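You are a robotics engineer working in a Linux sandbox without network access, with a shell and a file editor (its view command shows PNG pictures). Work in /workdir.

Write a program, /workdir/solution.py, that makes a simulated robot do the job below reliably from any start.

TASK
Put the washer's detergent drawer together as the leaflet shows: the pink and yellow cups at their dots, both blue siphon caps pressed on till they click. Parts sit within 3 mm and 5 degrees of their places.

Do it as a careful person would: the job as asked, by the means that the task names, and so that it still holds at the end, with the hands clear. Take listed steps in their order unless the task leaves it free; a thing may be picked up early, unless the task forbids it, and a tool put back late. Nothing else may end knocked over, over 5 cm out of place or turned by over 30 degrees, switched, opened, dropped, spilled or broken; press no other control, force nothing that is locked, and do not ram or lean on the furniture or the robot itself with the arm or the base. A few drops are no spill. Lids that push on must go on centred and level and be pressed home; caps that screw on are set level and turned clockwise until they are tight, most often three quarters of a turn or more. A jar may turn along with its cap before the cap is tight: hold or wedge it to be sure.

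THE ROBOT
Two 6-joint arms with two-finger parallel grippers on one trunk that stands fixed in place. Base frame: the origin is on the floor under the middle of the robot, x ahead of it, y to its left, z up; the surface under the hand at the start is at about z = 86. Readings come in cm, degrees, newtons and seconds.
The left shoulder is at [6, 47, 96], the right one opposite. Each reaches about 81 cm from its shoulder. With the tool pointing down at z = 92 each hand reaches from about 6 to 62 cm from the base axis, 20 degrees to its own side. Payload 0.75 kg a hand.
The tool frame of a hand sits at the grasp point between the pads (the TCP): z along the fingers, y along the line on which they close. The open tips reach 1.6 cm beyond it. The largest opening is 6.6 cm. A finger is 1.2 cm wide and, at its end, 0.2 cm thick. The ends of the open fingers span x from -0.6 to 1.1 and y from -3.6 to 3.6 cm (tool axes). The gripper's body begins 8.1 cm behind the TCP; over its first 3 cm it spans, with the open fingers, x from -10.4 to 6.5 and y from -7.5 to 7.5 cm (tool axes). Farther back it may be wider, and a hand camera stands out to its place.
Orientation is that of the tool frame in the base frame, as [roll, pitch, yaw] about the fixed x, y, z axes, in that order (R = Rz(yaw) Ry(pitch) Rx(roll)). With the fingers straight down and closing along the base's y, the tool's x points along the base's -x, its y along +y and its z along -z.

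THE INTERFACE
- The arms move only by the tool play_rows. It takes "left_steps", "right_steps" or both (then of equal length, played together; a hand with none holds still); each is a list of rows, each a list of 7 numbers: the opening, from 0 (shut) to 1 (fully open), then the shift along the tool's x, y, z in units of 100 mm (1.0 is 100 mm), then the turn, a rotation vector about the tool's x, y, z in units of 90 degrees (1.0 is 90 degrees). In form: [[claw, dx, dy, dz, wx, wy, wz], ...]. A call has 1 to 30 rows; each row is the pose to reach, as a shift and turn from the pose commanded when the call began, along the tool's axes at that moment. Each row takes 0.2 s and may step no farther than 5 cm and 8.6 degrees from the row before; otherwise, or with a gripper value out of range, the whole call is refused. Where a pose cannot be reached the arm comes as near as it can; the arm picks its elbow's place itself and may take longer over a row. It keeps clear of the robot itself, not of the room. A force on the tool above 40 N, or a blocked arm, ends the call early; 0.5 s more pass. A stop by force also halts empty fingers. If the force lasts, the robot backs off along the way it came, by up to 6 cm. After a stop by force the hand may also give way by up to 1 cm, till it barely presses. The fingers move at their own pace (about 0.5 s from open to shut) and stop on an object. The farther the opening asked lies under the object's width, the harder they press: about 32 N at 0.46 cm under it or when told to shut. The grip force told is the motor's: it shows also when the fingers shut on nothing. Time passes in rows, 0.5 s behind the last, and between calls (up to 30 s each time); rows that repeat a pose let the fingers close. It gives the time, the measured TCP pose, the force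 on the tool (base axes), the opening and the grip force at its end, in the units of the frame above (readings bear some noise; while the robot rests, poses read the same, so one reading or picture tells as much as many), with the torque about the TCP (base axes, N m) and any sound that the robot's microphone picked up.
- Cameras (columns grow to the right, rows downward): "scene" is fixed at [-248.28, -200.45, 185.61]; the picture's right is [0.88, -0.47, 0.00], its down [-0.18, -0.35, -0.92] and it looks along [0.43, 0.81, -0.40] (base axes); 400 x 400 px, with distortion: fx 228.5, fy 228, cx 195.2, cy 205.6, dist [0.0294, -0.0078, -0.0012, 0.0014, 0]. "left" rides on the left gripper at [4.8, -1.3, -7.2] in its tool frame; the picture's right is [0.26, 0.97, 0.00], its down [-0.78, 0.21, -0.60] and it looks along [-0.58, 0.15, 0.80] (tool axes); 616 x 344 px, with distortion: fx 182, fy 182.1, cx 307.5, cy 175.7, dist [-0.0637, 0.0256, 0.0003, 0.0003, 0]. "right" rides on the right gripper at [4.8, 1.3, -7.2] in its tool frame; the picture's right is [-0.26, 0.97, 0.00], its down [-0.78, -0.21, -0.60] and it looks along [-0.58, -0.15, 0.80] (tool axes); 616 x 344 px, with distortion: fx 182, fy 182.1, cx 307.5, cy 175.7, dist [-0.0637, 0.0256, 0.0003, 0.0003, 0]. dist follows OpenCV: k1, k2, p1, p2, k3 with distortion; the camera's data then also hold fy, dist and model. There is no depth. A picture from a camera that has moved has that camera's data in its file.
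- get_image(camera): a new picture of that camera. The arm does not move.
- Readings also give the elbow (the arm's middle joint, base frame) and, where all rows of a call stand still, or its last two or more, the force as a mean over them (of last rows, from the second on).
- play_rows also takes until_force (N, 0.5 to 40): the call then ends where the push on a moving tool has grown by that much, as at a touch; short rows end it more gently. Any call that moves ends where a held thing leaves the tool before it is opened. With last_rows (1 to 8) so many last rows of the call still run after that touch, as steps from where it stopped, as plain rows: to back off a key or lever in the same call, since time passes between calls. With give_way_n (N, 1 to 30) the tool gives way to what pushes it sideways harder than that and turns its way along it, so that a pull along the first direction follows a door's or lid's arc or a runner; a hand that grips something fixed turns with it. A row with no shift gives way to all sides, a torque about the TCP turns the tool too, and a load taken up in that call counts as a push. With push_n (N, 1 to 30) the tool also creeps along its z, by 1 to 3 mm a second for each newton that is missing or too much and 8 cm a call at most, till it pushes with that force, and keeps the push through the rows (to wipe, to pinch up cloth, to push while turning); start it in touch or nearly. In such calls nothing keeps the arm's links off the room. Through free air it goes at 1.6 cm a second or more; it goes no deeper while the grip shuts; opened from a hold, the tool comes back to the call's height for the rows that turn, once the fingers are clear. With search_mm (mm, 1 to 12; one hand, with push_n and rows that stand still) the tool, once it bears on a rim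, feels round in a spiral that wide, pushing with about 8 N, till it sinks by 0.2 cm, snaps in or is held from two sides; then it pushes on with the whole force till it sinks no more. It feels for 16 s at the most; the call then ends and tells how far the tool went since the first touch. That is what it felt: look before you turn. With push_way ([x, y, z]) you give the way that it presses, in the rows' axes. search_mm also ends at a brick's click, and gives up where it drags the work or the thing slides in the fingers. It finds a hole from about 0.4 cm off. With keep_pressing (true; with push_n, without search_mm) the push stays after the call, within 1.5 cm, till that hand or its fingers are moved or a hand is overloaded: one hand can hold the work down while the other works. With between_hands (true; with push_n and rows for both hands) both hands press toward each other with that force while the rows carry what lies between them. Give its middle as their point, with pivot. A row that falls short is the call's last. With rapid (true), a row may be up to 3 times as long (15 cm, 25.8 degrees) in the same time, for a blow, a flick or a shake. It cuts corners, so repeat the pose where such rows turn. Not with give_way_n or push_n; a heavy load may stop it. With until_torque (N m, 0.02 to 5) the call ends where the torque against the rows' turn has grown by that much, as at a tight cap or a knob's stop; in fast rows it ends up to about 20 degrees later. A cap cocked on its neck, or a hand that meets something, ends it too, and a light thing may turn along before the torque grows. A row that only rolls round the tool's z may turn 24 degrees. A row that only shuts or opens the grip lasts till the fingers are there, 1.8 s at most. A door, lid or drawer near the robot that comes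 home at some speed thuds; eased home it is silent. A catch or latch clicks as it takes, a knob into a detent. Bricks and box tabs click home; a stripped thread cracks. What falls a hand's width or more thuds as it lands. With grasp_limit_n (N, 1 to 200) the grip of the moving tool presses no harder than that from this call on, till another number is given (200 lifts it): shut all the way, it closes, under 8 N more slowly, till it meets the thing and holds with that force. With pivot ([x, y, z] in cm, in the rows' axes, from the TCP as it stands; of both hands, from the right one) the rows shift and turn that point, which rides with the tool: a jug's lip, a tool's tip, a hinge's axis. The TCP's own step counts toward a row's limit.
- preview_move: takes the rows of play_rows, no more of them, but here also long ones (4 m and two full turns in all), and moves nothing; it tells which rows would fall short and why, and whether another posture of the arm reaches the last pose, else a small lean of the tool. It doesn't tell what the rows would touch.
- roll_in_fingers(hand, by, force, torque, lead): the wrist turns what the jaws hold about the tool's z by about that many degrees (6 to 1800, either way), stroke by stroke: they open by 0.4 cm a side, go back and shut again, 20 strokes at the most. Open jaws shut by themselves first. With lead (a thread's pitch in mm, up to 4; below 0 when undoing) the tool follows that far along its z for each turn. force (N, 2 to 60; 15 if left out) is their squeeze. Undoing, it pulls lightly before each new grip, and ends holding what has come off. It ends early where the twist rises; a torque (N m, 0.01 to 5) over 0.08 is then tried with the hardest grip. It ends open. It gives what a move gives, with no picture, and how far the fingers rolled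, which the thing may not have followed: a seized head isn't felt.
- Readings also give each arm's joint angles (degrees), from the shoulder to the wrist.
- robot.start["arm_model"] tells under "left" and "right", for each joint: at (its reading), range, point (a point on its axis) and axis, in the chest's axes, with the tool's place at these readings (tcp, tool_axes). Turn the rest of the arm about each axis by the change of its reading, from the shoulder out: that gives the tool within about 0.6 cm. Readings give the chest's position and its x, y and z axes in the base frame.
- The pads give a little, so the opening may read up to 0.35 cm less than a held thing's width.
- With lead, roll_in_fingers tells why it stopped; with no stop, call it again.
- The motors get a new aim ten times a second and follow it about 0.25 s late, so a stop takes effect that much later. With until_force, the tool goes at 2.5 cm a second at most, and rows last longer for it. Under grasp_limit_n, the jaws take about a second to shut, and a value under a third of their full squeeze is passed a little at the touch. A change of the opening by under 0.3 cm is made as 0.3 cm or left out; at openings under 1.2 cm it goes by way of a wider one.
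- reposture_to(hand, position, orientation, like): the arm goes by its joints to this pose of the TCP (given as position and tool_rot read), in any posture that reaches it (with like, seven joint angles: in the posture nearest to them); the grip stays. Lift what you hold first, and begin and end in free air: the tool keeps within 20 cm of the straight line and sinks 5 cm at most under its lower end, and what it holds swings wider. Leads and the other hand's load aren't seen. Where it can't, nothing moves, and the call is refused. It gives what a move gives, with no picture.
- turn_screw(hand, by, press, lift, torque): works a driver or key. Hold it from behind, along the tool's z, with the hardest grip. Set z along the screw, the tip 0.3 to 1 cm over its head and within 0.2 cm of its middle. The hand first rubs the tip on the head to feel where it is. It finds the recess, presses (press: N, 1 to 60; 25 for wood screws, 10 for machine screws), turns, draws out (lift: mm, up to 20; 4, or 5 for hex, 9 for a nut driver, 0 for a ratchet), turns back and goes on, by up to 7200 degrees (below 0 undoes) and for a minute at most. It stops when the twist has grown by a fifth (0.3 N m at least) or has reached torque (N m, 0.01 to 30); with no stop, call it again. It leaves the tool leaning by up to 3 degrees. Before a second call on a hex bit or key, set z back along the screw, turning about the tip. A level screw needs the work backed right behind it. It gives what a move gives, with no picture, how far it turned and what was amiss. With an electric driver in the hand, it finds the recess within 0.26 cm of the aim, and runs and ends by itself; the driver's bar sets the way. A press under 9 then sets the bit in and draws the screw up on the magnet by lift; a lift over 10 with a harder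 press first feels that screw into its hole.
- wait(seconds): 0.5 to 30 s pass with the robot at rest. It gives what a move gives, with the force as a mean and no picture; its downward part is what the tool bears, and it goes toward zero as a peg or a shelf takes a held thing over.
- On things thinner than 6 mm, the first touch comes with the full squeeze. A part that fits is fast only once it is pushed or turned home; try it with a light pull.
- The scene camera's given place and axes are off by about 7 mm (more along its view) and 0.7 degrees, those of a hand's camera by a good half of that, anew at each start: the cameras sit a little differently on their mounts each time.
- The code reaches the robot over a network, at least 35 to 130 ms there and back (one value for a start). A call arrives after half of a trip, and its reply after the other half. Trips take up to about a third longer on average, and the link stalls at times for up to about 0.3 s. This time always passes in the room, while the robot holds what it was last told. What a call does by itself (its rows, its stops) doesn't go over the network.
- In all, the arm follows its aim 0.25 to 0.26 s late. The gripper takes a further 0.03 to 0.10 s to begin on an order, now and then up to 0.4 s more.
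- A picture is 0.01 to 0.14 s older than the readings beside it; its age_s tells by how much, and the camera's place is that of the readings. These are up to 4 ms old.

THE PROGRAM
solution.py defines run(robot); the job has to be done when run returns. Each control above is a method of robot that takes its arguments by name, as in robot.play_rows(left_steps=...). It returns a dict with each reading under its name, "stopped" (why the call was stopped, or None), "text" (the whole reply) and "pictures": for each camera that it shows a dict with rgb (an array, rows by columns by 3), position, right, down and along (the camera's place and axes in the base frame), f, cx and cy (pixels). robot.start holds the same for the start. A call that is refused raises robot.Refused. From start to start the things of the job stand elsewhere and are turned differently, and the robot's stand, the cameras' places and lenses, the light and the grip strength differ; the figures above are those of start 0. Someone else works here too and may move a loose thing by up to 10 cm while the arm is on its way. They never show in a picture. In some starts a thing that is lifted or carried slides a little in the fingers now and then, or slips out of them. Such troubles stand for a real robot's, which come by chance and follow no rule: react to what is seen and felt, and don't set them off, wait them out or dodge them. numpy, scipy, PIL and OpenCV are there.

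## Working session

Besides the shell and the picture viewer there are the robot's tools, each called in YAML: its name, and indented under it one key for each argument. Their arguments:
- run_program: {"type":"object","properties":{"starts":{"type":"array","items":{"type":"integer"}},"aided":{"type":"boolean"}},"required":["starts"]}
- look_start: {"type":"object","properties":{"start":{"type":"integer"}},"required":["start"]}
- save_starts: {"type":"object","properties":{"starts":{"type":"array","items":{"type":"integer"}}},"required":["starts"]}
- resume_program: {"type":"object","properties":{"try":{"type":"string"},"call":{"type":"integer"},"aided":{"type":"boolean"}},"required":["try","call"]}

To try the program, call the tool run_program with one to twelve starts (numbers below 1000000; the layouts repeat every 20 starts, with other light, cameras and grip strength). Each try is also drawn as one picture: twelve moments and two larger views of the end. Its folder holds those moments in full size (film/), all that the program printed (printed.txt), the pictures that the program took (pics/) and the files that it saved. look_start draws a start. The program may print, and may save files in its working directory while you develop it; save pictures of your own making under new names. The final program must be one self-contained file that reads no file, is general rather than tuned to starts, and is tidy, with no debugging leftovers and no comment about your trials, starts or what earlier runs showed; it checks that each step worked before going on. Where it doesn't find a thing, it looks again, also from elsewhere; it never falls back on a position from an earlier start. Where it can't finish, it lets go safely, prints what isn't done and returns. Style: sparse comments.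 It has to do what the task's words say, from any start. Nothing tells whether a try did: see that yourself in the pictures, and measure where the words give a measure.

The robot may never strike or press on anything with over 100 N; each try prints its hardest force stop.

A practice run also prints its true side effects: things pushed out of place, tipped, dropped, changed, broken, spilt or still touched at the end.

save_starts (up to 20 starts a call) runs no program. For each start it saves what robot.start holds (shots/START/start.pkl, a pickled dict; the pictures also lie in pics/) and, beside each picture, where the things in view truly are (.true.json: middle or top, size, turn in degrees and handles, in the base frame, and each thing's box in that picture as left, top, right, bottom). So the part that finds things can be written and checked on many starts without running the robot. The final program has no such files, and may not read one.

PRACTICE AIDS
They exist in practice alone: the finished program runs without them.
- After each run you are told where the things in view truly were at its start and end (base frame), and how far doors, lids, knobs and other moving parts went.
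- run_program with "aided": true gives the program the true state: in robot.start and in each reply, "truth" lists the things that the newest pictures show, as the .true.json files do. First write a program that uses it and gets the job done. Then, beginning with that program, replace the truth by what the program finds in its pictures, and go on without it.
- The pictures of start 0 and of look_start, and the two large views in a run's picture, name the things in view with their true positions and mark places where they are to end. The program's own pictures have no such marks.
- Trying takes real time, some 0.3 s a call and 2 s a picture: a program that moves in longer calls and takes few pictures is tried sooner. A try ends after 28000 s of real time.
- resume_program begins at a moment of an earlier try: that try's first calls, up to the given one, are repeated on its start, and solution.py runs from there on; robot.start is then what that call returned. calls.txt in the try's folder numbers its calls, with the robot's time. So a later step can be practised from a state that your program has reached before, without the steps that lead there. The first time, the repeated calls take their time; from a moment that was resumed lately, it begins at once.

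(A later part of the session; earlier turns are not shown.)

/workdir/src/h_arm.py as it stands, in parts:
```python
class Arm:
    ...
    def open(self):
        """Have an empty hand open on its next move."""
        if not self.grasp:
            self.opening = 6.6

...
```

```bash
cd /workdir && cat src/o_job.py
```

```text
class Job(Hands):
    """Puts the parts into the shell in the leaflet's order."""

    def __init__(self, robot):
        super().__init__(robot)
        self.seats, self.done, self.released, self.clicked = dict(SEATS), [], set(), set()
        self.presses, self.troubles, self.doubts = [], [], {}
        self.penalty = {name: np.zeros((2, len(kind.grasps))) for name, kind in KINDS.items()}

    def planner(self):
        loose = {t.name: t.pose() for t in self.known() if t.carrier is not self.shell}
        riding = {t.name: t.local() for t in self.known() if t.carrier is self.shell}
        held = next((t.name for t in self.known() if t.carrier in self.arms), None)
        return Planner(self.arms, loose, riding, {n: T for n, T in self.seats.items() if n not in self.done}, self.field, self.penalty, held)

    def read_dots(self):
        """Learn from above the shell which dot has which colour."""
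        shell, spots = self.shell, np.array([[x, CHANNEL, FLOOR] for x in DOTS])
        arm = self.inspect(apply(shell.pose(), spots.mean(0)), 21, -Z) or self.busy
        self.expect(arm, shell)

        def vote(T):
            uv = self.view.project(apply(inv(arm.camera()) @ T, spots[:, None] + [[0, 0, 0], X, -X, Y, -Y]))
            pink, yellow = [self.view.pick(self.view.tone[colour] * self.view.free, uv).mean(1) for colour in CUPS]
            return (pink - yellow) @ [1, -1]

        twin = shell.pose() @ SHELL.twins[0]
        note('DOTS', float(vote(shell.pose())), float(vote(twin)))
        if abs(vote(twin)) > abs(vote(shell.pose())) + 0.3:
            shell.rest(twin, 0.5, 2)
        if abs(vote(shell.pose())) < 0.3:
            shell.forget()
            raise Lost('the dots cannot be seen')
        self.dots, shell.sided = list(CUPS)[::int(np.sign(vote(shell.pose())))], True
        self.seats.update({colour: shift(spot) for colour, spot in zip(self.dots, spots)})

    def orient(self, cap):
        """Look at an end of a lying cap, to learn which one is open."""
        for end in sorted((1, -1), key=lambda end: end * cap.pose()[0, 2]):
            arm = self.inspect(cap.middle(), 13, -end * cap.pose()[:3, 2] - 1.1 * Z)
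            if arm:
                self.expect(arm, cap)
                T = inv(arm.camera()) @ cap.pose() @ shift((1 + end) * 1.85 * Z)
                ring = np.array([rot(Z, a)[:, 0] for a in range(0, 360, 20)])
                inner, outer = [np.median(self.view.pick(self.view.smooth.mean(2), self.view.project(apply(T, r * ring))[None])) for r in (0.3, 0.78)]
                facing = angle(end * T[:3, 2], -T[:3, 3])
                note('END', cap.name, end, facing, float(inner / outer))
                if facing < 68:
                    if (inner < 0.8 * outer) == (end > 0):
                        cap.rest(cap.pose() @ shift(3.7 * Z) @ pose(rot(Y, 180)), 0.2, 2)
                    cap.sided = True
                    return

    def sits(self, part):
        """Look whether a part is in its seat; in doubt, look again from better places."""
        arm, seat, scores = self.busy, self.seats[part.name], []
        for again in (None, [0.3, 0, -1], [0.3, 0.6, -1], [0.3, -0.6, -1])[part.kind in (GATE, STRAINER):]:
            if again:
                part.doubt(*part.jolt())
                arm = self.inspect(part.middle(), 16, again) or arm
            seen = self.expect(arm, self.shell)
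            score = self.look(arm, part)[0] or 0
            scores.append(score)
            miss = log6(inv(seat @ part.kind.nearest(seat, part.local())) @ part.local())
            limits = [0.5, 0.5, 0.6, 7.5, 7.5, 360] if part.kind is CAP else [0.3] * 3 + [2.7 if part.kind is COVER else 4.5] * 3
            seated = rate(self.view, part.kind, inv(arm.camera()) @ self.shell.pose() @ seat, spread(0.08, 0.08, 0.08, 0.5, 0.5, 0.6),
                          self.screens(arm, part))[0]
            note('SITS', part.name, score, miss, float(seated))
            clear = score > (GOOD if again else SURE) or len(scores) > 2 and min(scores) > FAIR
            if clear and (seen or again) and ((np.abs(miss) < limits).all() or again and seated > max(GOOD, 0.78 * score)):
                part.put(shift([np.clip((part.local() - seat)[0, 3], -0.1, 0.1), 0, 0]) @ seat, self.shell, 0.07, 0.04, 0.04, 0.4, 0.4, 0.6)
                return True
        if not clear:
            part.upset()
            part.forget()
            raise Lost(f'the {part.name} is not in its seat')
        return False

    def place(self, part):
        """Do the next pick and place that brings a part nearer to its seat."""
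        lying = part.kind is CAP and not part.carrier and tipped(part.pose()) > 45
        if lying and not part.sided:
            self.orient(part)
        mover, way, spot = self.planner().choose(part.name, blind=lying and not part.sided)
        note('PLAN', part.name, mover, way.cost, way.arm.side, way.grasp.tilt, way.grasp.width, None if spot is None else spot[:2, 3])
        try:
            self.move(self.things[mover], way, spot)
        except Trouble as trouble:
            alike = [g.width == way.grasp.width and abs(g.tilt - way.grasp.tilt) <= 10 for g in KINDS[mover].grasps]
            self.penalty[mover][self.arms.index(way.arm)] += (1.5 if isinstance(trouble, Lost) else 5) * np.array(alike)
            raise

    def move(self, thing, way, spot):
        arm = way.arm
        if thing.carrier is not arm:
            self.take(thing, way)
            self.released.discard(thing.name)
            self.clicked.discard(thing.name)
            if thing is self.shell:
                return self.slide(arm, spot)
            self.lift(arm, 3)
            self.look(arm, thing)
        if spot is not None:
            return self.set_down(arm, thing, spot)
        base = self.things[self.dots[thing.name == 'cap 2']] if thing.kind is CAP else self.shell
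        seat, clicks = self.seats[thing.name], arm.clicks
        self.fit_in(arm, thing, base, seat if base is self.shell else shift((seat[2, 3] - FLOOR) * Z))
        self.released.add(thing.name)
        if arm.clicks > clicks:
            self.clicked.add(thing.name)

    def advance(self, part):
        """One step toward having a part in its seat."""
        shell = self.shell
        for thing in dict.fromkeys((shell, *self.things.values())):
            if thing.base is None and (thing.last is not None or thing in (part, shell)) and not self.locate(thing):
                if thing is part and part.name in self.released:
                    part.put(self.seats[part.name], shell, 0.1, 0.1, 0.1, 1, 1, 1)
                    self.doubts[part.name] = 'could not be seen in its seat'
                elif thing in (part, shell):
                    thing.upset()
                    raise Trouble(f'the {thing.name} cannot be found')
                thing.last = None
        if part.perched:
            part.put(inv(shell.pose()) @ part.pose(), shell, 0.4, 0.4, 0.4, 4, 4, 4)
        if not self.dots:
            self.read_dots()
        elif part.carrier is not shell or part.name not in self.doubts and not self.sits(part):
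            self.place(part)
        elif part.kind is CAP and part.name not in self.clicked and self.presses.count(part.name) < 3:
            if self.press(part):
                self.clicked.add(part.name)
            self.presses.append(part.name)
        else:
            if part.kind is CAP and part.name not in self.clicked:
                self.doubts[part.name] = 'was pressed, but not heard to click'
            self.done.append(part.name)
            part.fixed = True

    def recover(self):
        """Bring the working hand to a state from which any step can start."""
        arm = self.busy
        if arm is None:
            return
        thing = self.held(arm)
        if thing and (thing is self.shell or arm.empty()):
            thing.upset()
            thing.forget()
            arm.grasp = None
        if not arm.grasp and arm.opening < min(6, arm.width + 0.3):
            arm.fingers(arm.width + 1)
        rise = BENCH + 13 - arm.pose()[2, 3]
        if rise > 2:
            with suppress(Trouble):
                self.lift(arm, rise)

    def install(self, part):
        for attempt in range(24):
            if attempt % 8 == 7 and part.found() and not part.carrier:
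                part.forget()
            mark('next ' + part.name)
            try:
                self.advance(part)
            except Trouble as trouble:
                note('TROUBLE', trouble)
                self.troubles.append(str(trouble))
                self.recover()
            if part.name in self.done or len(self.troubles) > 20:
                break
        return part.name in self.done

    def review(self):
        """Look the whole drawer over, and take up again any part that no longer shows in its seat."""
        arm = self.inspect(self.shell.middle(), 22, -Z) or self.busy
        self.expect(arm, self.shell)
        scores = {name: self.track(arm, self.view, self.things[name]) for name in ('cover', 'gate', 'strainer', 'panel')}
        note('REVIEW', *[x for item in scores.items() for x in item])
        for name, score in scores.items():
            if score is not None and score < GOOD:
                self.done.remove(name)
                self.things[name].fixed = False
                self.install(self.things[name])

    def leave(self):
        """Put down whatever is still held, and take the hands away."""
        for arm in self.arms:
            for _ in range(3):
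                with suppress(Trouble):
                    if self.held(arm):
                        thing = self.held(arm)
                        self.set_down(arm, thing, self.planner().aside(thing.name)[2])
        for _ in range(3):
            with suppress(Trouble):
                self.recover()
                self.park()

    def work(self):
        try:
            self.survey()
            if all(self.install(self.things[name]) for name in SEATS):
                self.review()
        except Trouble as trouble:
            self.troubles.append(str(trouble))
        self.leave()
        for name, doubt in self.doubts.items():
            print(f'The {name} {doubt}.')
        left = [name for name in SEATS if name not in self.done]
        if left:
            print('Not done:', ', '.join(left) + '.', *[f'Last trouble: {text}.' for text in self.troubles[-1:]])
        elif not self.doubts:
            print('All parts are fitted.')
```

```bash
cd /workdir && cat > dev/pm.py <<'E'
import sys, glob, os
from PIL import Image, ImageDraw
run, lo, hi = sys.argv[1], int(sys.argv[2]), int(sys.argv[3])
step = int(sys.argv[4]) if len(sys.argv) > 4 else 1
ncol = int(sys.argv[5]) if len(sys.argv) > 5 else 4
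fs = [f for f in sorted(glob.glob(f'runs/{run}/pics/*.png')) if lo <= int(os.path.basename(f).split('_')[0]) <= hi and 'scene' not in f][::step]
w = 1600 // ncol; h = int(w * 344 / 616)
im = Image.new('RGB', (w * ncol, h * ((len(fs) + ncol - 1) // ncol)))
for i, f in enumerate(fs):
    t = Image.open(f).convert('RGB').resize((w, h), Image.LANCZOS)
    ImageDraw.Draw(t).text((3, 3), os.path.basename(f)[:-4], fill=(255, 255, 0))
    im.paste(t, (w * (i % ncol), h * (i // ncol)))
im.save('dev/v.png')
print(len(fs), [os.path.basename(f)[:3] for f in fs])
E
ls runs/036_start208/pics/*.png | xargs -n1 basename | cut -c1-5 | tr '\n' ' '; python dev/pm.py 036_start208 60 200 1 5
```

```text
000_l 000_r 000_s 009_r 012_r 015_r 019_l 022_l 025_l 028_l 031_l 033_l 035_l 039_l 041_l 042_l 045_l 047_l 050_l 052_l 054_l 058_l 059_l 062_l 064_l 066_l 070_l 072_l 079_r 084_l 091_r 096_l 103_r 108_l 114_r 118_r 120_r 122_r 129_r 133_l 138_l 140_l 142_l 144_l 148_l 150_l 156_r 161_l 166_r 171_l 177_r 181_l 187_r 192_l 198_r 202_l 208_r 213_l 218_r 223_l 228_r 233_l 238_r 243_l 248_l 250_l 252_l 254_l 257_l 259_l 265_r 270_l 275_r 280_l 285_r 290_l 295_r 299_l 305_r 309_l 315_r 319_l 325_r 329_l 332_l 337_l 32 ['062', '064', '066', '070', '072', '079', '084', '091', '096', '103', '108', '114', '118', '120', '122', '129', '133', '138', '140', '142', '144', '148', '150', '156', '161', '166', '171', '177', '181', '187', '192', '198']
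```

View /workdir/dev/v.png

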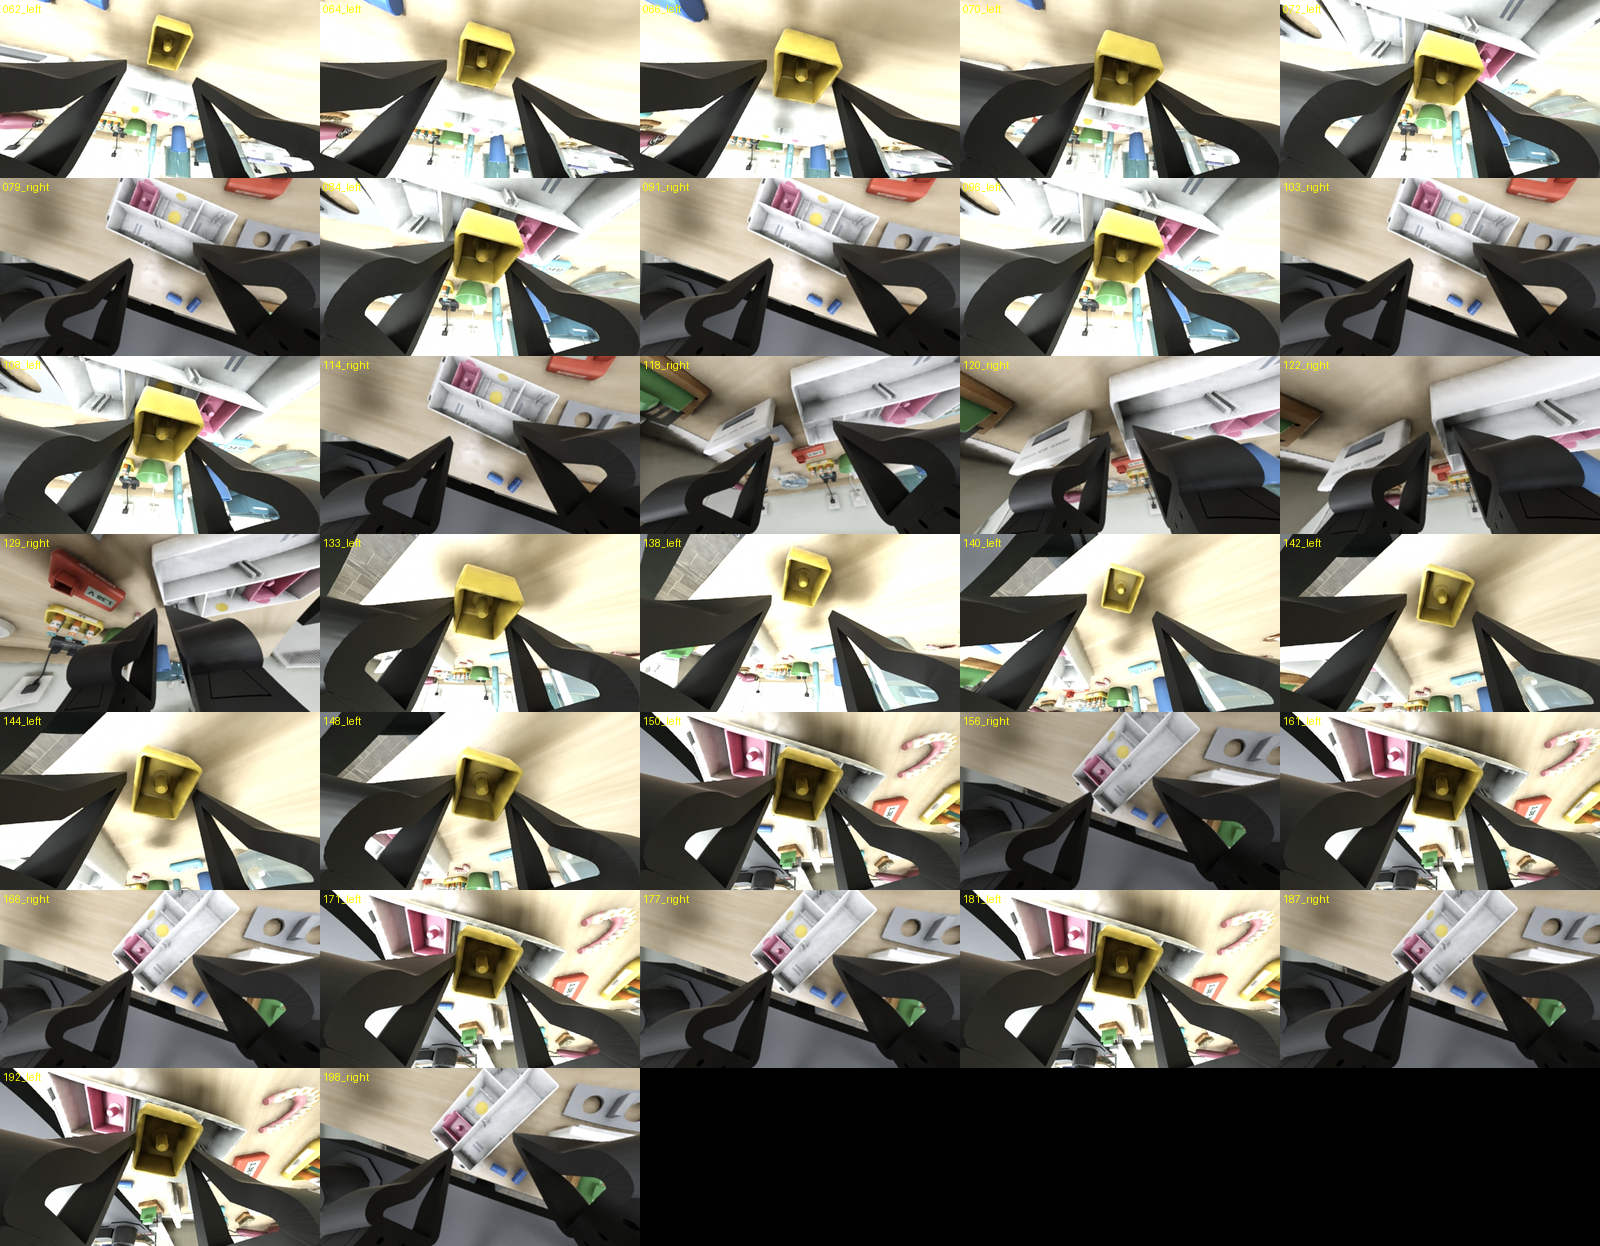

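```bash
cd /workdir && python dev/pm.py 036_start208 200 400 1 5; cp dev/v.png dev/v2.png; python dev/pm.py 036_start208 0 60 1 5
```

```text
31 ['202', '208', '213', '218', '223', '228', '233', '238', '243', '248', '250', '252', '254', '257', '259', '265', '270', '275', '280', '285', '290', '295', '299', '305', '309', '315', '319', '325', '329', '332', '337']
22 ['000', '000', '009', '012', '015', '019', '022', '025', '028', '031', '033', '035', '039', '041', '042', '045', '047', '050', '052', '054', '058', '059']
```

View /workdir/dev/v2.png

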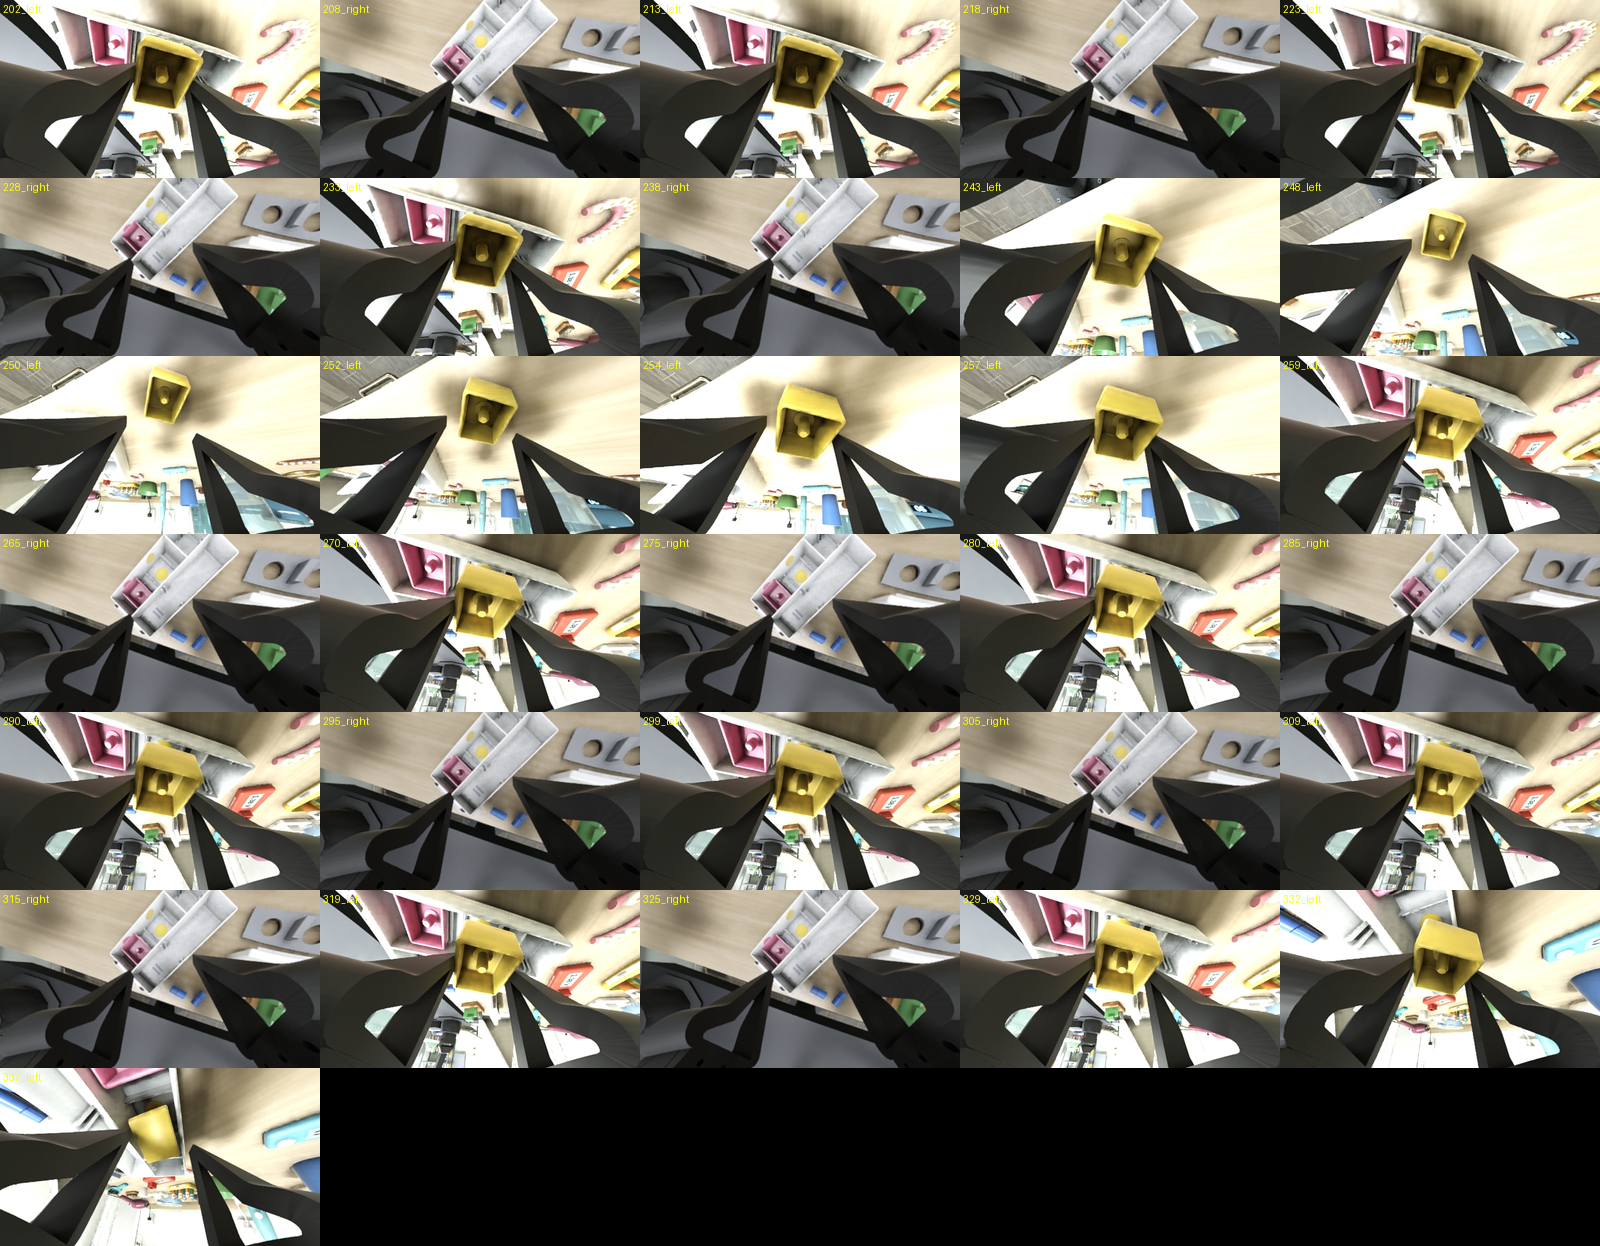

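View /workdir/dev/v.png

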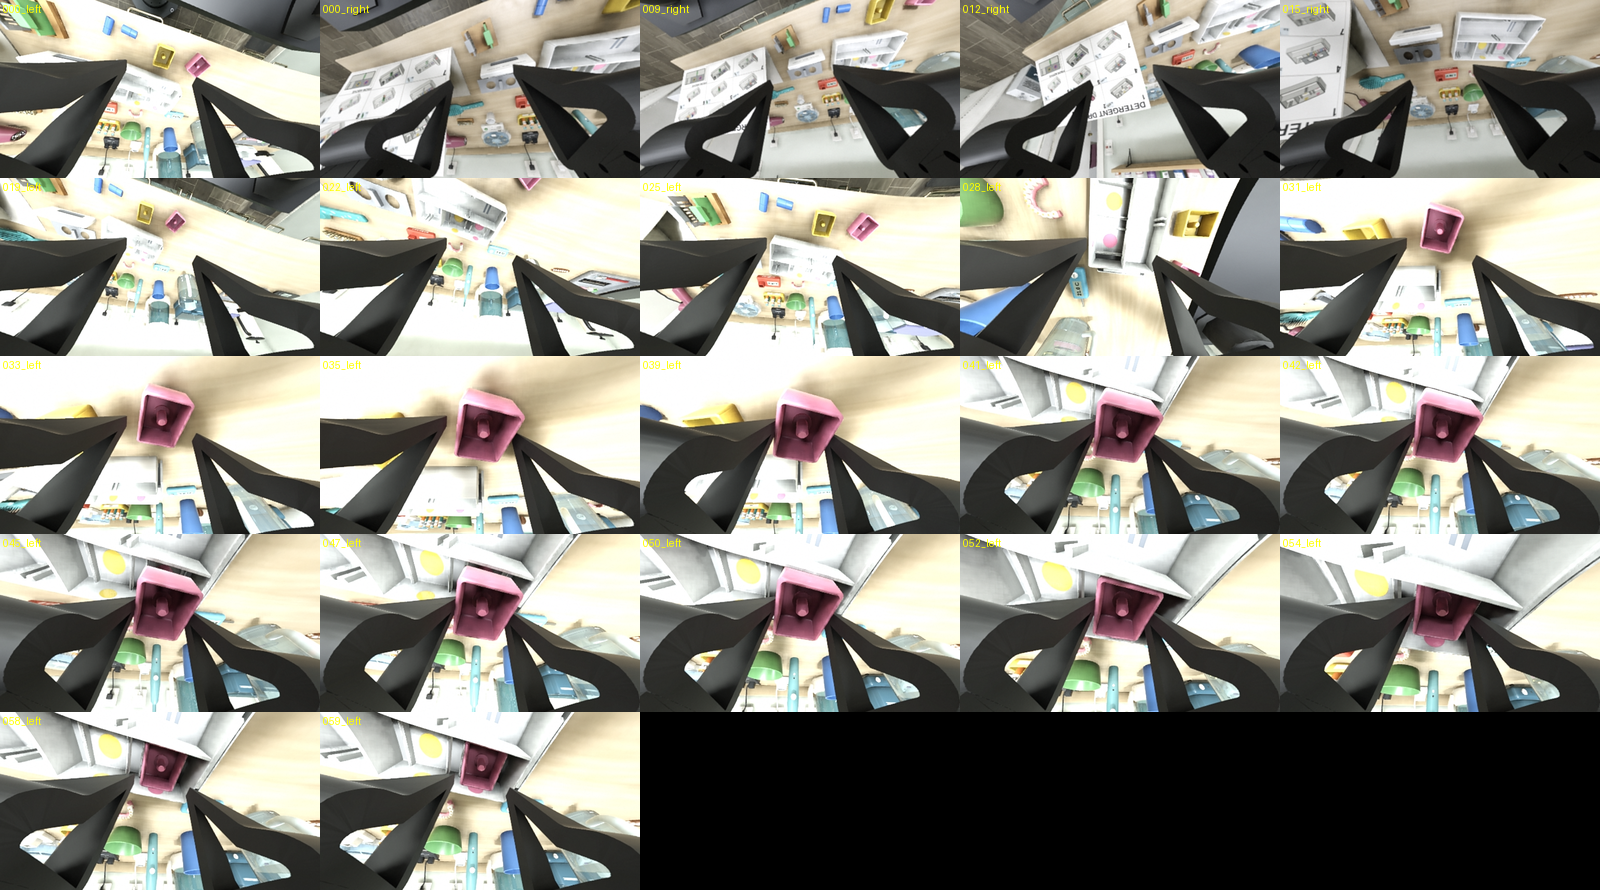

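```bash
cd /workdir && cat src/d_view.py src/k_world.py
```

```text
WOOD = 0.09, 0.25


def ramp(x, low, high):
    return np.clip((x - low) / (high - low), 0, 1)


class View:
    """One picture of a hand camera."""

    def __init__(self, picture):
        self.rgb = picture['rgb']
        self.size = np.array(self.rgb.shape[1::-1])
        self.focal = np.array([picture['f'], picture['fy']])
        self.centre = np.array([picture['cx'], picture['cy']])
        self.dist = picture['dist']
        self.smooth = cv2.GaussianBlur(self.rgb.astype(np.float32), (0, 0), 0.6)
        self.free = np.ones(self.rgb.shape[:2], np.float32)
        r, g, b = np.log(cv2.GaussianBlur(self.smooth, (0, 0), 0.6) + 4).transpose(2, 0, 1)
        self.red, self.warm = r - g, (r + g) / 2 - b
        self.tone = {'dark': ramp(g - np.percentile(g[:self.size[1] * 2 // 5], 70), -0.35, -0.8)}

    def bench_colour(self, camera):
        """How red and how warm the wood of the bench looks; nothing if little of it shows."""
        C = apply(inv(camera), np.mgrid[34:50, -20:60, BENCH:BENCH + 1].reshape(3, -1).T)
        uv = self.project(C)[None]
        shown = self.open_at(uv)[0] & (C[:, 2] > 3) & (self.pick(self.smooth.max(2), uv)[0] < 235)
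        samples = np.array([self.pick(image, uv)[0][shown] for image in (self.red, self.warm)])
        count = shown.sum()
        return [np.median(samples[:, np.argsort(samples[1])[count // 2:count * 17 // 20]], 1)] if count > 200 and camera[2, 3] > BENCH + 26 else []

    def balance(self, wood):
        """Sort the pixels by colour, with the camera's cast taken from the wood."""
        red, warm = self.red - wood[0] + WOOD[0], self.warm - wood[1] + WOOD[1]
        hues = {'pink': ramp(red - 0.5 * warm, 0.08, 0.2) * ramp(red / 2 - warm, -0.16, -0.06),
                'yellow': ramp(warm - 2 * red, 0.15, 0.35) * ramp(red, -0.12, -0.02),
                'green': ramp(-red, 0.12, 0.25) * ramp(warm, -0.05, 0.08),
                'blue': ramp(-warm, 0.12, 0.3)}
        plain, tint = 1 - np.max(list(hues.values()), 0), warm - WOOD[1] + 0.4 * (red - WOOD[0])
        self.tone.update(hues, pale=plain * ramp(tint, -0.06, -0.15), brown=plain * ramp(tint, 0.04, 0.18))

    def project(self, P):
        x, y = (P[..., k] / np.maximum(P[..., 2], 0.3) for k in (0, 1))
        k1, k2, p1, p2 = self.dist[:4]
        r = np.minimum(x * x + y * y, 6)
        g = 1 + r * (k1 + k2 * r)
        uv = np.stack([x * g + 2 * p1 * x * y + p2 * (r + 2 * x * x), y * g + p1 * (r + 2 * y * y) + 2 * p2 * x * y], -1)
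        return uv * self.focal + self.centre

    def cover(self, hulls):
        """Mask what the given convex point sets, in the camera's frame, hide."""
        for P in hulls:
            P = (P[:, None, None] + (P[None, :, None] - P[:, None, None]) * np.linspace(0, 0.5, 6)[:, None]).reshape(-1, 3)
            cv2.fillConvexPoly(self.free, cv2.convexHull(self.project(P[P[:, 2] > 0.5]).round().astype(np.int32)), 0)
        self.free = cv2.erode(self.free, np.ones((5, 5), np.uint8))

    @staticmethod
    def pick(image, uv):
        uv = uv.astype(np.float32)
        return cv2.remap(image, uv[..., 0], uv[..., 1], cv2.INTER_LINEAR, borderMode=cv2.BORDER_CONSTANT)

    def open_at(self, uv):
        return (self.pick(self.free, uv) > 0.99) & (np.abs(uv - self.size / 2) < self.size / 2 - 4).all(-1)

    def edges_across(self, uv, normal, sort, colour, reach):
        """Strength of the edges along each normal, every half pixel, and their exact offsets."""
        s = np.arange(-reach - 1, reach + 1.1, 0.5)
        line = uv[:, None] + s[:, None] * normal[:, None]
        aside = normal[:, None, ::-1] * [1.2, -1.2]
        values = sum(self.pick(self.smooth, line + k * aside) for k in (-1, 0, 1)) / 3
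        step = (values[:, 2:] - values[:, :-2]) / (values[:, 1:-1].mean(2, keepdims=True) + 25)
        light = step.mean(2)
        hue = np.linalg.norm(step - light[..., None], axis=2)
        darker = (sort == RIM) & (colour in ('pale', 'pink', 'yellow', 'green'))
        light = np.where(darker[:, None] & (light > 0), 0.4 * light, light)
        light = np.where((colour == 'dark') & (light < 0), 0, light)
        size = np.hypot(np.where(sort[:, None] == DOT, 0, light), 2 * hue * (colour != 'dark'))
        a, b, c = size[:, :-2], size[:, 1:-1], size[:, 2:]
        line = line[:, 2:-2]
        inner = self.pick(self.tone[colour], line - 1.5 * normal[:, None])
        outer = self.pick(self.tone[colour], line + 1.5 * normal[:, None])
        match = np.where(sort[:, None] == OUTLINE, inner * (1 - 0.35 * outer), inner)
        if colour == 'blue':  # the glossy cap takes on the colour round it, but stays the bluer of the two
            bluer = self.pick(self.warm, line + 2 * normal[:, None]) - self.pick(self.warm, line - 2 * normal[:, None])
            match = np.where(sort[:, None] == OUTLINE, ramp(bluer, 0.03, 0.2), inner)
        floor = 0.45 if colour in ('pale', 'brown') else 0.1
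        strength = (b >= a) * (b > c) * b * b / (b * b + 0.03 ** 2) * (floor + (1 - floor) * match) * self.open_at(line)
        return strength, s[2:-2] + 0.25 * (a - c) / np.minimum(a - 2 * b + c, -1e-6) * (strength > 0)


class Sighting:
    """The edges of a shape in a view, round an assumed pose."""

    def __init__(self, view, shape, T, screens=()):
        P, along, out, sort, index = shape.outline(inv(T)[:3, 3])
        C = apply(T, P)
        uv = view.project(C)
        tangent = view.project(apply(T, P + 0.02 * along)) - uv
        keep = view.open_at(uv[None])[0] & (C[:, 2] > 2) & (np.linalg.norm(tangent, axis=1) > 0.03)
        for S, boxes in screens:
            keep[keep] &= ~hidden(apply(inv(S), C[keep]), inv(S)[:3, 3], boxes)
        P, C, out, self.uv, self.sort, self.index = P[keep], C[keep], out[keep], uv[keep], sort[keep], index[keep]
        normal = unit(tangent[keep][:, ::-1] * [1, -1])
        self.normal = normal * np.where(((view.project(apply(T, P + 0.02 * out)) - self.uv) * normal).sum(1) < 0, -1, 1)[:, None]
        slope = np.stack([((view.project(C + 0.01 * T[:3, k]) - self.uv) * self.normal).sum(1) / 0.01 for k in range(3)], 1)
        self.J = np.hstack([slope, np.radians(np.cross(P, slope))])
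        self.weight = np.minimum(np.linalg.norm(tangent[keep], axis=1) / 0.02 / 8, 1) * np.where(self.sort == CREASE, 0.4, 1)
        self.view, self.colour, self.count = view, shape.colour, len(P)

    def scan(self, reach):
        self.reach = reach
        self.strength, self.offset = self.view.edges_across(self.uv, self.normal, self.sort, self.colour, reach)

    def search(self, mean, cov):
        """The change of pose that lays most of the outline on edges, by sampling from coarse to fine."""
        share, prior = self.weight / self.weight.sum(), np.linalg.inv(cov)
        bend, rows = self.J.T @ (share[:, None] * self.J), np.arange(self.count)
        trust = min(80, 0.8 * self.weight.sum())
        trials = np.vstack([mean, np.zeros(6), RNG.multivariate_normal(mean, 1.5 * cov, 800)])
        for blur in [b for b in (5, 3.5, 2.4) if b < self.reach / 3] + [1.7, 1.2, 0.9, 0.7]:
            bell = np.exp(-0.5 * (np.arange(-int(5 * blur), int(5 * blur) + 1) / (2 * blur)) ** 2)
            padded = np.pad(self.strength, ((0, 0), (len(bell) // 2,) * 2))
            field = np.max([v * padded[:, k:k + self.strength.shape[1]] for k, v in enumerate(bell)], 0)
            field[:, [0, -1]] = 0
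            at = np.clip(2 * (trials @ self.J.T + self.reach) + 0.5, 0, field.shape[1] - 1).astype(int)
            score = trust * field[rows, at] @ share - 0.5 * (((trials - mean) @ prior) * (trials - mean)).sum(1)
            best = trials[np.argsort(-score)[:50]]
            spread = np.linalg.inv(prior + 12 * bend / blur ** 2)
            trials = np.vstack([best, np.repeat(best, 10, 0) + RNG.multivariate_normal(np.zeros(6), (spread + spread.T) / 2, 500)])
        return best[0]

    def settle(self, mean, cov):
        """Robust least squares on the nearest edges: the change, the picture's information on it, the share of edges met."""
        J = np.c_[self.J, self.sort == OUTLINE]  # last unknown: by how many pixels blur swells the silhouette
        prior, mean, d = block_diag(np.linalg.inv(cov), SWELL ** -2), np.r_[mean, 0], np.zeros(7)
        for width in (1.2, 1.0, 0.8, 0.7, 0.7):
            miss = self.offset - (J @ d)[:, None]
            pull = self.strength * np.exp(-0.5 * (miss / width) ** 2)
            nearest = np.arange(self.count), pull.argmax(1)
            w = self.weight * pull[nearest]
            H = J.T @ (w[:, None] * J)
            g = J.T @ (w * self.offset[nearest])
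            d = np.linalg.solve(H + prior, g + prior @ mean)
        self.met = pull[nearest]
        share = H[:6, 6] / (H[6, 6] + prior[6, 6])
        return d[:6], H[:6, :6] - np.outer(share, H[6, :6]), g[:6] - share * g[6], w.sum() / self.weight.sum()


def fit(view, shape, T0, cov, screens=()):
    """Fit a shape near T0. Gives the pose, the picture's information and pull there, and how well the edges agree."""
    T, cov = T0, (cov + cov.T) / 2 + 1e-8 * np.eye(6)
    seen = Sighting(view, shape, T, screens)
    if seen.count < 12:
        return None
    reach = int(np.clip(2.8 * np.sqrt(np.percentile(((seen.J @ cov) * seen.J).sum(1), 85)), 5, 45))
    for stage in ([reach, 8] if reach > 12 else [reach]) + [0, 0]:
        mean = log6(inv(T) @ T0)
        seen.scan(stage or 3)
        if stage:
            d = seen.search(mean, cov)
        else:
            d, H, g, quality = seen.settle(mean, cov)
            found = T, H, g, quality, seen
        T = T @ exp6(d)
        seen = Sighting(view, shape, T, screens)
        if seen.count < 12:
            return None
    return found


class World:
    """What is known of the arms and the things, kept up to date from pictures."""
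    WORK, SHEET = (18, 68, -28, 48), (25, 65, -62, -24)

    def __init__(self, robot):
        self.belief = Belief()
        self.arms = tuple(Arm(robot, side, self.belief) for side in ('left', 'right'))
        self.things = {name: Thing(name, kind, self.belief) for name, kind in KINDS.items()}
        self.shell, self.dots = self.things['shell'], None

    def known(self, *but):
        return [t for t in self.things.values() if t.found() and t not in but]

    def screens(self, arm, thing, *but, near=False):
        to_camera = inv(arm.camera())
        others = [(to_camera @ t.pose(), t.kind) for t in self.known(thing, *but)]
        if near:
            def cone(T, kind):
                middle = apply(T, kind.middle)
                return middle, np.degrees(np.arcsin(min(1, (kind.radius + 1) / np.linalg.norm(middle))))
            axis, half = cone(to_camera @ thing.pose(), thing.kind)
            others = [other for other in others if angle(axis, cone(*other)[0]) < half + cone(*other)[1]]
        return [(T, kind.shape.boxes) for T, kind in others]

    @staticmethod
    def relation(arm, thing):
        return lambda: inv(arm.camera()) @ thing.pose(), np.r_[arm.slots(), arm.mount, thing.slots()]

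    def track(self, arm, view, thing, jolt=None):
        """Update a thing from a view. Gives the agreement, or None if too little of it shows. It may have moved by jolt."""
        cover = self.things['cover']
        kind, *lid = (COVERED, cover) if thing is self.shell and cover.fixed else (thing.kind,)
        relation, screens = self.relation(arm, thing), self.screens(arm, thing, *lid, near=True)
        T, cov = self.belief.expect(*relation)
        if Sighting(view, kind.shape, T, screens).count < max(15, 0.15 * len(kind.shape.outline(inv(T)[:3, 3])[0])):
            return None
        score, _, found = rate(view, kind, T, cov, screens)
        for sigmas in () if jolt is None else (jolt, 2.5 * jolt):
            other, _, moved = rate(view, kind, T, cov + thing.scatter(*sigmas), screens)
            if other > max(score + 0.07, 1.35 * score * bool(thing.carrier), FAIR if sigmas is jolt else GOOD):
                thing.doubt(*sigmas)
                score, found = other, moved
            if score > GOOD:
                break
        if jolt is not None and thing.carrier is not arm and score < SURE - 0.05:
            A = self.belief.slope(*relation)[1][:, arm.offsets]
            other, _, moved = rate(view, kind, T, cov + A @ A.T + thing.scatter(*jolt), screens)
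            if other > max(score + 0.12, SURE):
                self.belief.fade(arm.offsets, 1, np.eye(6))
                thing.doubt(*jolt)
                score, found = other, moved
                note('RECAL', thing.name)
        if kind.twins and not thing.carrier and not thing.sided and tipped(thing.pose()) < 30:
            A = block_diag(*[thing.kind.twins[0][:3, :3]] * 2)
            other, _, moved = rate(view, thing.kind, T @ thing.kind.twins[0], A.T @ cov @ A + spread(0.3, 0.3, 0, 0, 0, 3), screens)
            thing.lead = min(0.4, thing.lead + (score - other) * (max(score, other) > GOOD))
            if thing.lead < -0.05 and other > max(score, GOOD):
                thing.rest(arm.camera() @ moved[0], 1, 4)
                score, found, thing.lead = other, moved, 0
                note('TWIN', thing.name)
        if score > (GOOD if jolt is None else FAIR):
            self.belief.absorb(*relation, *found[:3])
        return score

    def anchor(self, arm, view):
        """The shell's walls look the same all along: try it shifted lengthwise, judging by the parts in it too. Tells whether it moved."""
        shell, base, along = self.shell, self.shell.base, self.shell.pose()[:3, 0]
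        group, close = [t for t in self.known() if shell in (t, t.carrier)], spread(0.2, 0.15, 0.15, 0.7, 0.7, 0.7)

        def support(step):
            shell.base = shift(step * along) @ base
            fits = [fit(view, t.kind.shape, inv(arm.camera()) @ t.pose(), close, self.screens(arm, t, near=True)) for t in group]
            shell.base = base
            return sum(found[4].weight @ (found[4].met - 0.3) for found in fits if found)

        now = max(map(support, (-0.5, 0, 0.5)))
        best, step = max((support(step), step) for far in np.arange(1.2, 10, 0.8) for step in (far, -far))
        note('ANCHOR', float(now), float(best), float(step))
        if best < max(now, 20) * 1.2 + 15:
            return False
        T = inv(arm.camera()) @ shift(step * along) @ shell.pose()
        self.belief.fade(arm.offsets, 1, np.eye(6))
        shell.doubt(step / 2, step / 2, 0, 0, 0, 2)
        self.belief.absorb(*self.relation(arm, shell), T, np.linalg.inv(4 * close), np.zeros(6))
        for thing in group[::-1]:
            self.track(arm, view, thing)
        note('SHIFTED')
        return True

    def by_shell(self, kind, T, margin):
        """Whether a part at T is over the shell, or within a margin round it."""
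        return self.shell.found() and (np.abs(apply(inv(self.shell.pose()) @ T, kind.middle)[:2]) < SHELL.shape.high[:2] + margin).all()

    def search(self, arm, view, thing, area, beat):
        """Look for a thing anywhere in an area of the bench, and move it there if it scores over beat."""
        riders = [t for t in self.things.values() if t.carrier is thing]
        kind, camera, screens = thing.kind, arm.camera(), self.screens(arm, thing, *riders)
        thing.sided = thing is self.shell and bool(self.dots)
        if thing.sided:
            kind = kind.laden([(t.kind, t.local()) for t in riders])
        poses, gate, block = [], self.things['gate'], self.things['block']
        slots = [shift([x, 0, 0.5]) for x in (-2.3, 2.3)]
        if kind is BLOCK:
            poses = [gate.pose() @ inv(slot) for slot in slots if gate.found() and not gate.carrier]
        elif kind is STRAINER:
            poses = [block.pose() @ slot for slot in slots if block.found()]
            poses = [T for T in poses if not gate.found() or np.linalg.norm((T - gate.pose())[:3, 3]) > 2]
        if kind not in (BLOCK, STRAINER) or thing.last is not None:
            poses += candidates(view, camera, kind, kind.rests[:kind.usual], area, screens)
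        poses += [T for T in (thing.last, thing.pose() if thing.found() else None) if T is not None]
        if thing.sided:
            poses = [T if T[:3, 0] @ poses[-1][:3, 0] > 0 else T @ thing.kind.twins[0] for T in poses]
        if kind is GATE and not thing.fallen:
            screens = self.screens(arm, thing, block) + [(inv(camera), np.array([[0, 99, -99, 99, 0, BENCH + 1.7]]))]
        doubt = np.sqrt(np.trace(self.belief.expect(arm.camera, np.r_[arm.slots(), arm.mount])[1][3:5, 3:5]))
        doubt, falls, perches = 6 if thing.fallen and kind.leans else np.clip(doubt, 0.5, 3), [], []
        if thing.fallen and thing.last is not None:
            x, y, _ = apply(thing.last, kind.middle)
            near = x - 11, x + 11, y - 11, y + 11
            falls = [candidates(view, camera, kind, [rest], near, screens, 5) for rest in kind.falls]
            if self.by_shell(kind, thing.last, 5):
                perches = [T for T in candidates(view, camera, kind, kind.perches, near, (), 30) if self.by_shell(kind, T, 2)][:14]
        options = [detect(view, camera, doubt, kind, group, screens) for group in (poses, *falls)] + [detect(view, camera, 8, kind, perches, screens)]
        thing.fallen and note('OPTIONS', thing.name, *[np.array([o[0], o[2]]) for o in options])
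        best = max(zip(options, [1.25, *[1] * len(falls), 0.85]), key=lambda pair: pair[0][0] * pair[0][2] * pair[1])[0]
        score, T, _ = best
        if score <= max(beat, 0.55 * (kind is CAP)):
            return 0
        if best is options[-1]:
            thing.put(T, None, 1, 1, 1, 8, 8, 8)
            thing.perched = True
        else:
            thing.rest(T, 2, 10, score > SURE)
        relation = self.relation(arm, thing)
        found = fit(view, kind.shape, inv(camera) @ T, spread(0.1, 0.1, 0.1, 0.5, 0.5, 0.5), screens)
        if found:
            self.belief.absorb(*relation, *found[:3])
        thing.score, thing.lead = score, 0.05
        return score

    def link(self, arm, view):
        """Tie an arm to the things that only the other one has seen, by the sighting that makes the most of them fit."""
        camera, belief, options = arm.camera(), self.belief, []
        before = belief.x, belief.P
        loose = [t for t in self.known() if not t.carrier and np.trace(belief.expect(*self.relation(arm, t))[1][:3, :3]) > 4]
        for thing in loose:
            kind, (x, y, _) = thing.kind, thing.middle()
            poses = candidates(view, camera, kind, kind.rests[:kind.usual], (x - 7, x + 7, y - 7, y + 7), (), 4)
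            score, T, _ = detect(view, camera, 3, kind, poses, ())
            if score > GOOD:
                seen = inv(camera) @ shift(apply(T, kind.middle) - thing.middle()) @ thing.pose()
                belief.absorb(*self.relation(arm, thing), seen, spread(2, 2, 2, 0, 0, 0), np.zeros(6))
                rates = [rate(view, t.kind, *belief.expect(*self.relation(arm, t)), self.screens(arm, t, near=True)) for t in loose]
                options.append((sum(max(0, score - FAIR) * shown for score, shown, _ in rates), belief.x, belief.P))
                note('LINK', thing.name, float(score), float(options[-1][0]))
                belief.x, belief.P = before
        if options:
            _, belief.x, belief.P = max(options, key=first)

    def scan(self, arm, wanted=None):
        """One picture: follow what is known, and search for what is unknown or in doubt."""
        view = arm.picture()
        self.link(arm, view)
        for thing in sorted(self.known(), key=lambda t: -t.score):
            score = self.track(arm, view, thing)
            if score is not None and score < FAIR:
                thing.score, thing.lead = min(thing.score - 0.05, SURE - 0.05), thing.lead / 2
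        for thing in wanted or self.things.values():
            if thing.carrier is None and thing.score < SURE:
                self.search(arm, view, thing, self.SHEET if thing.kind is LEAFLET else self.WORK, max(GOOD, thing.score + 0.02 + max(0, thing.lead) / 2))
        return view


FAIR, GOOD, SURE = 0.3, 0.38, 0.5
```

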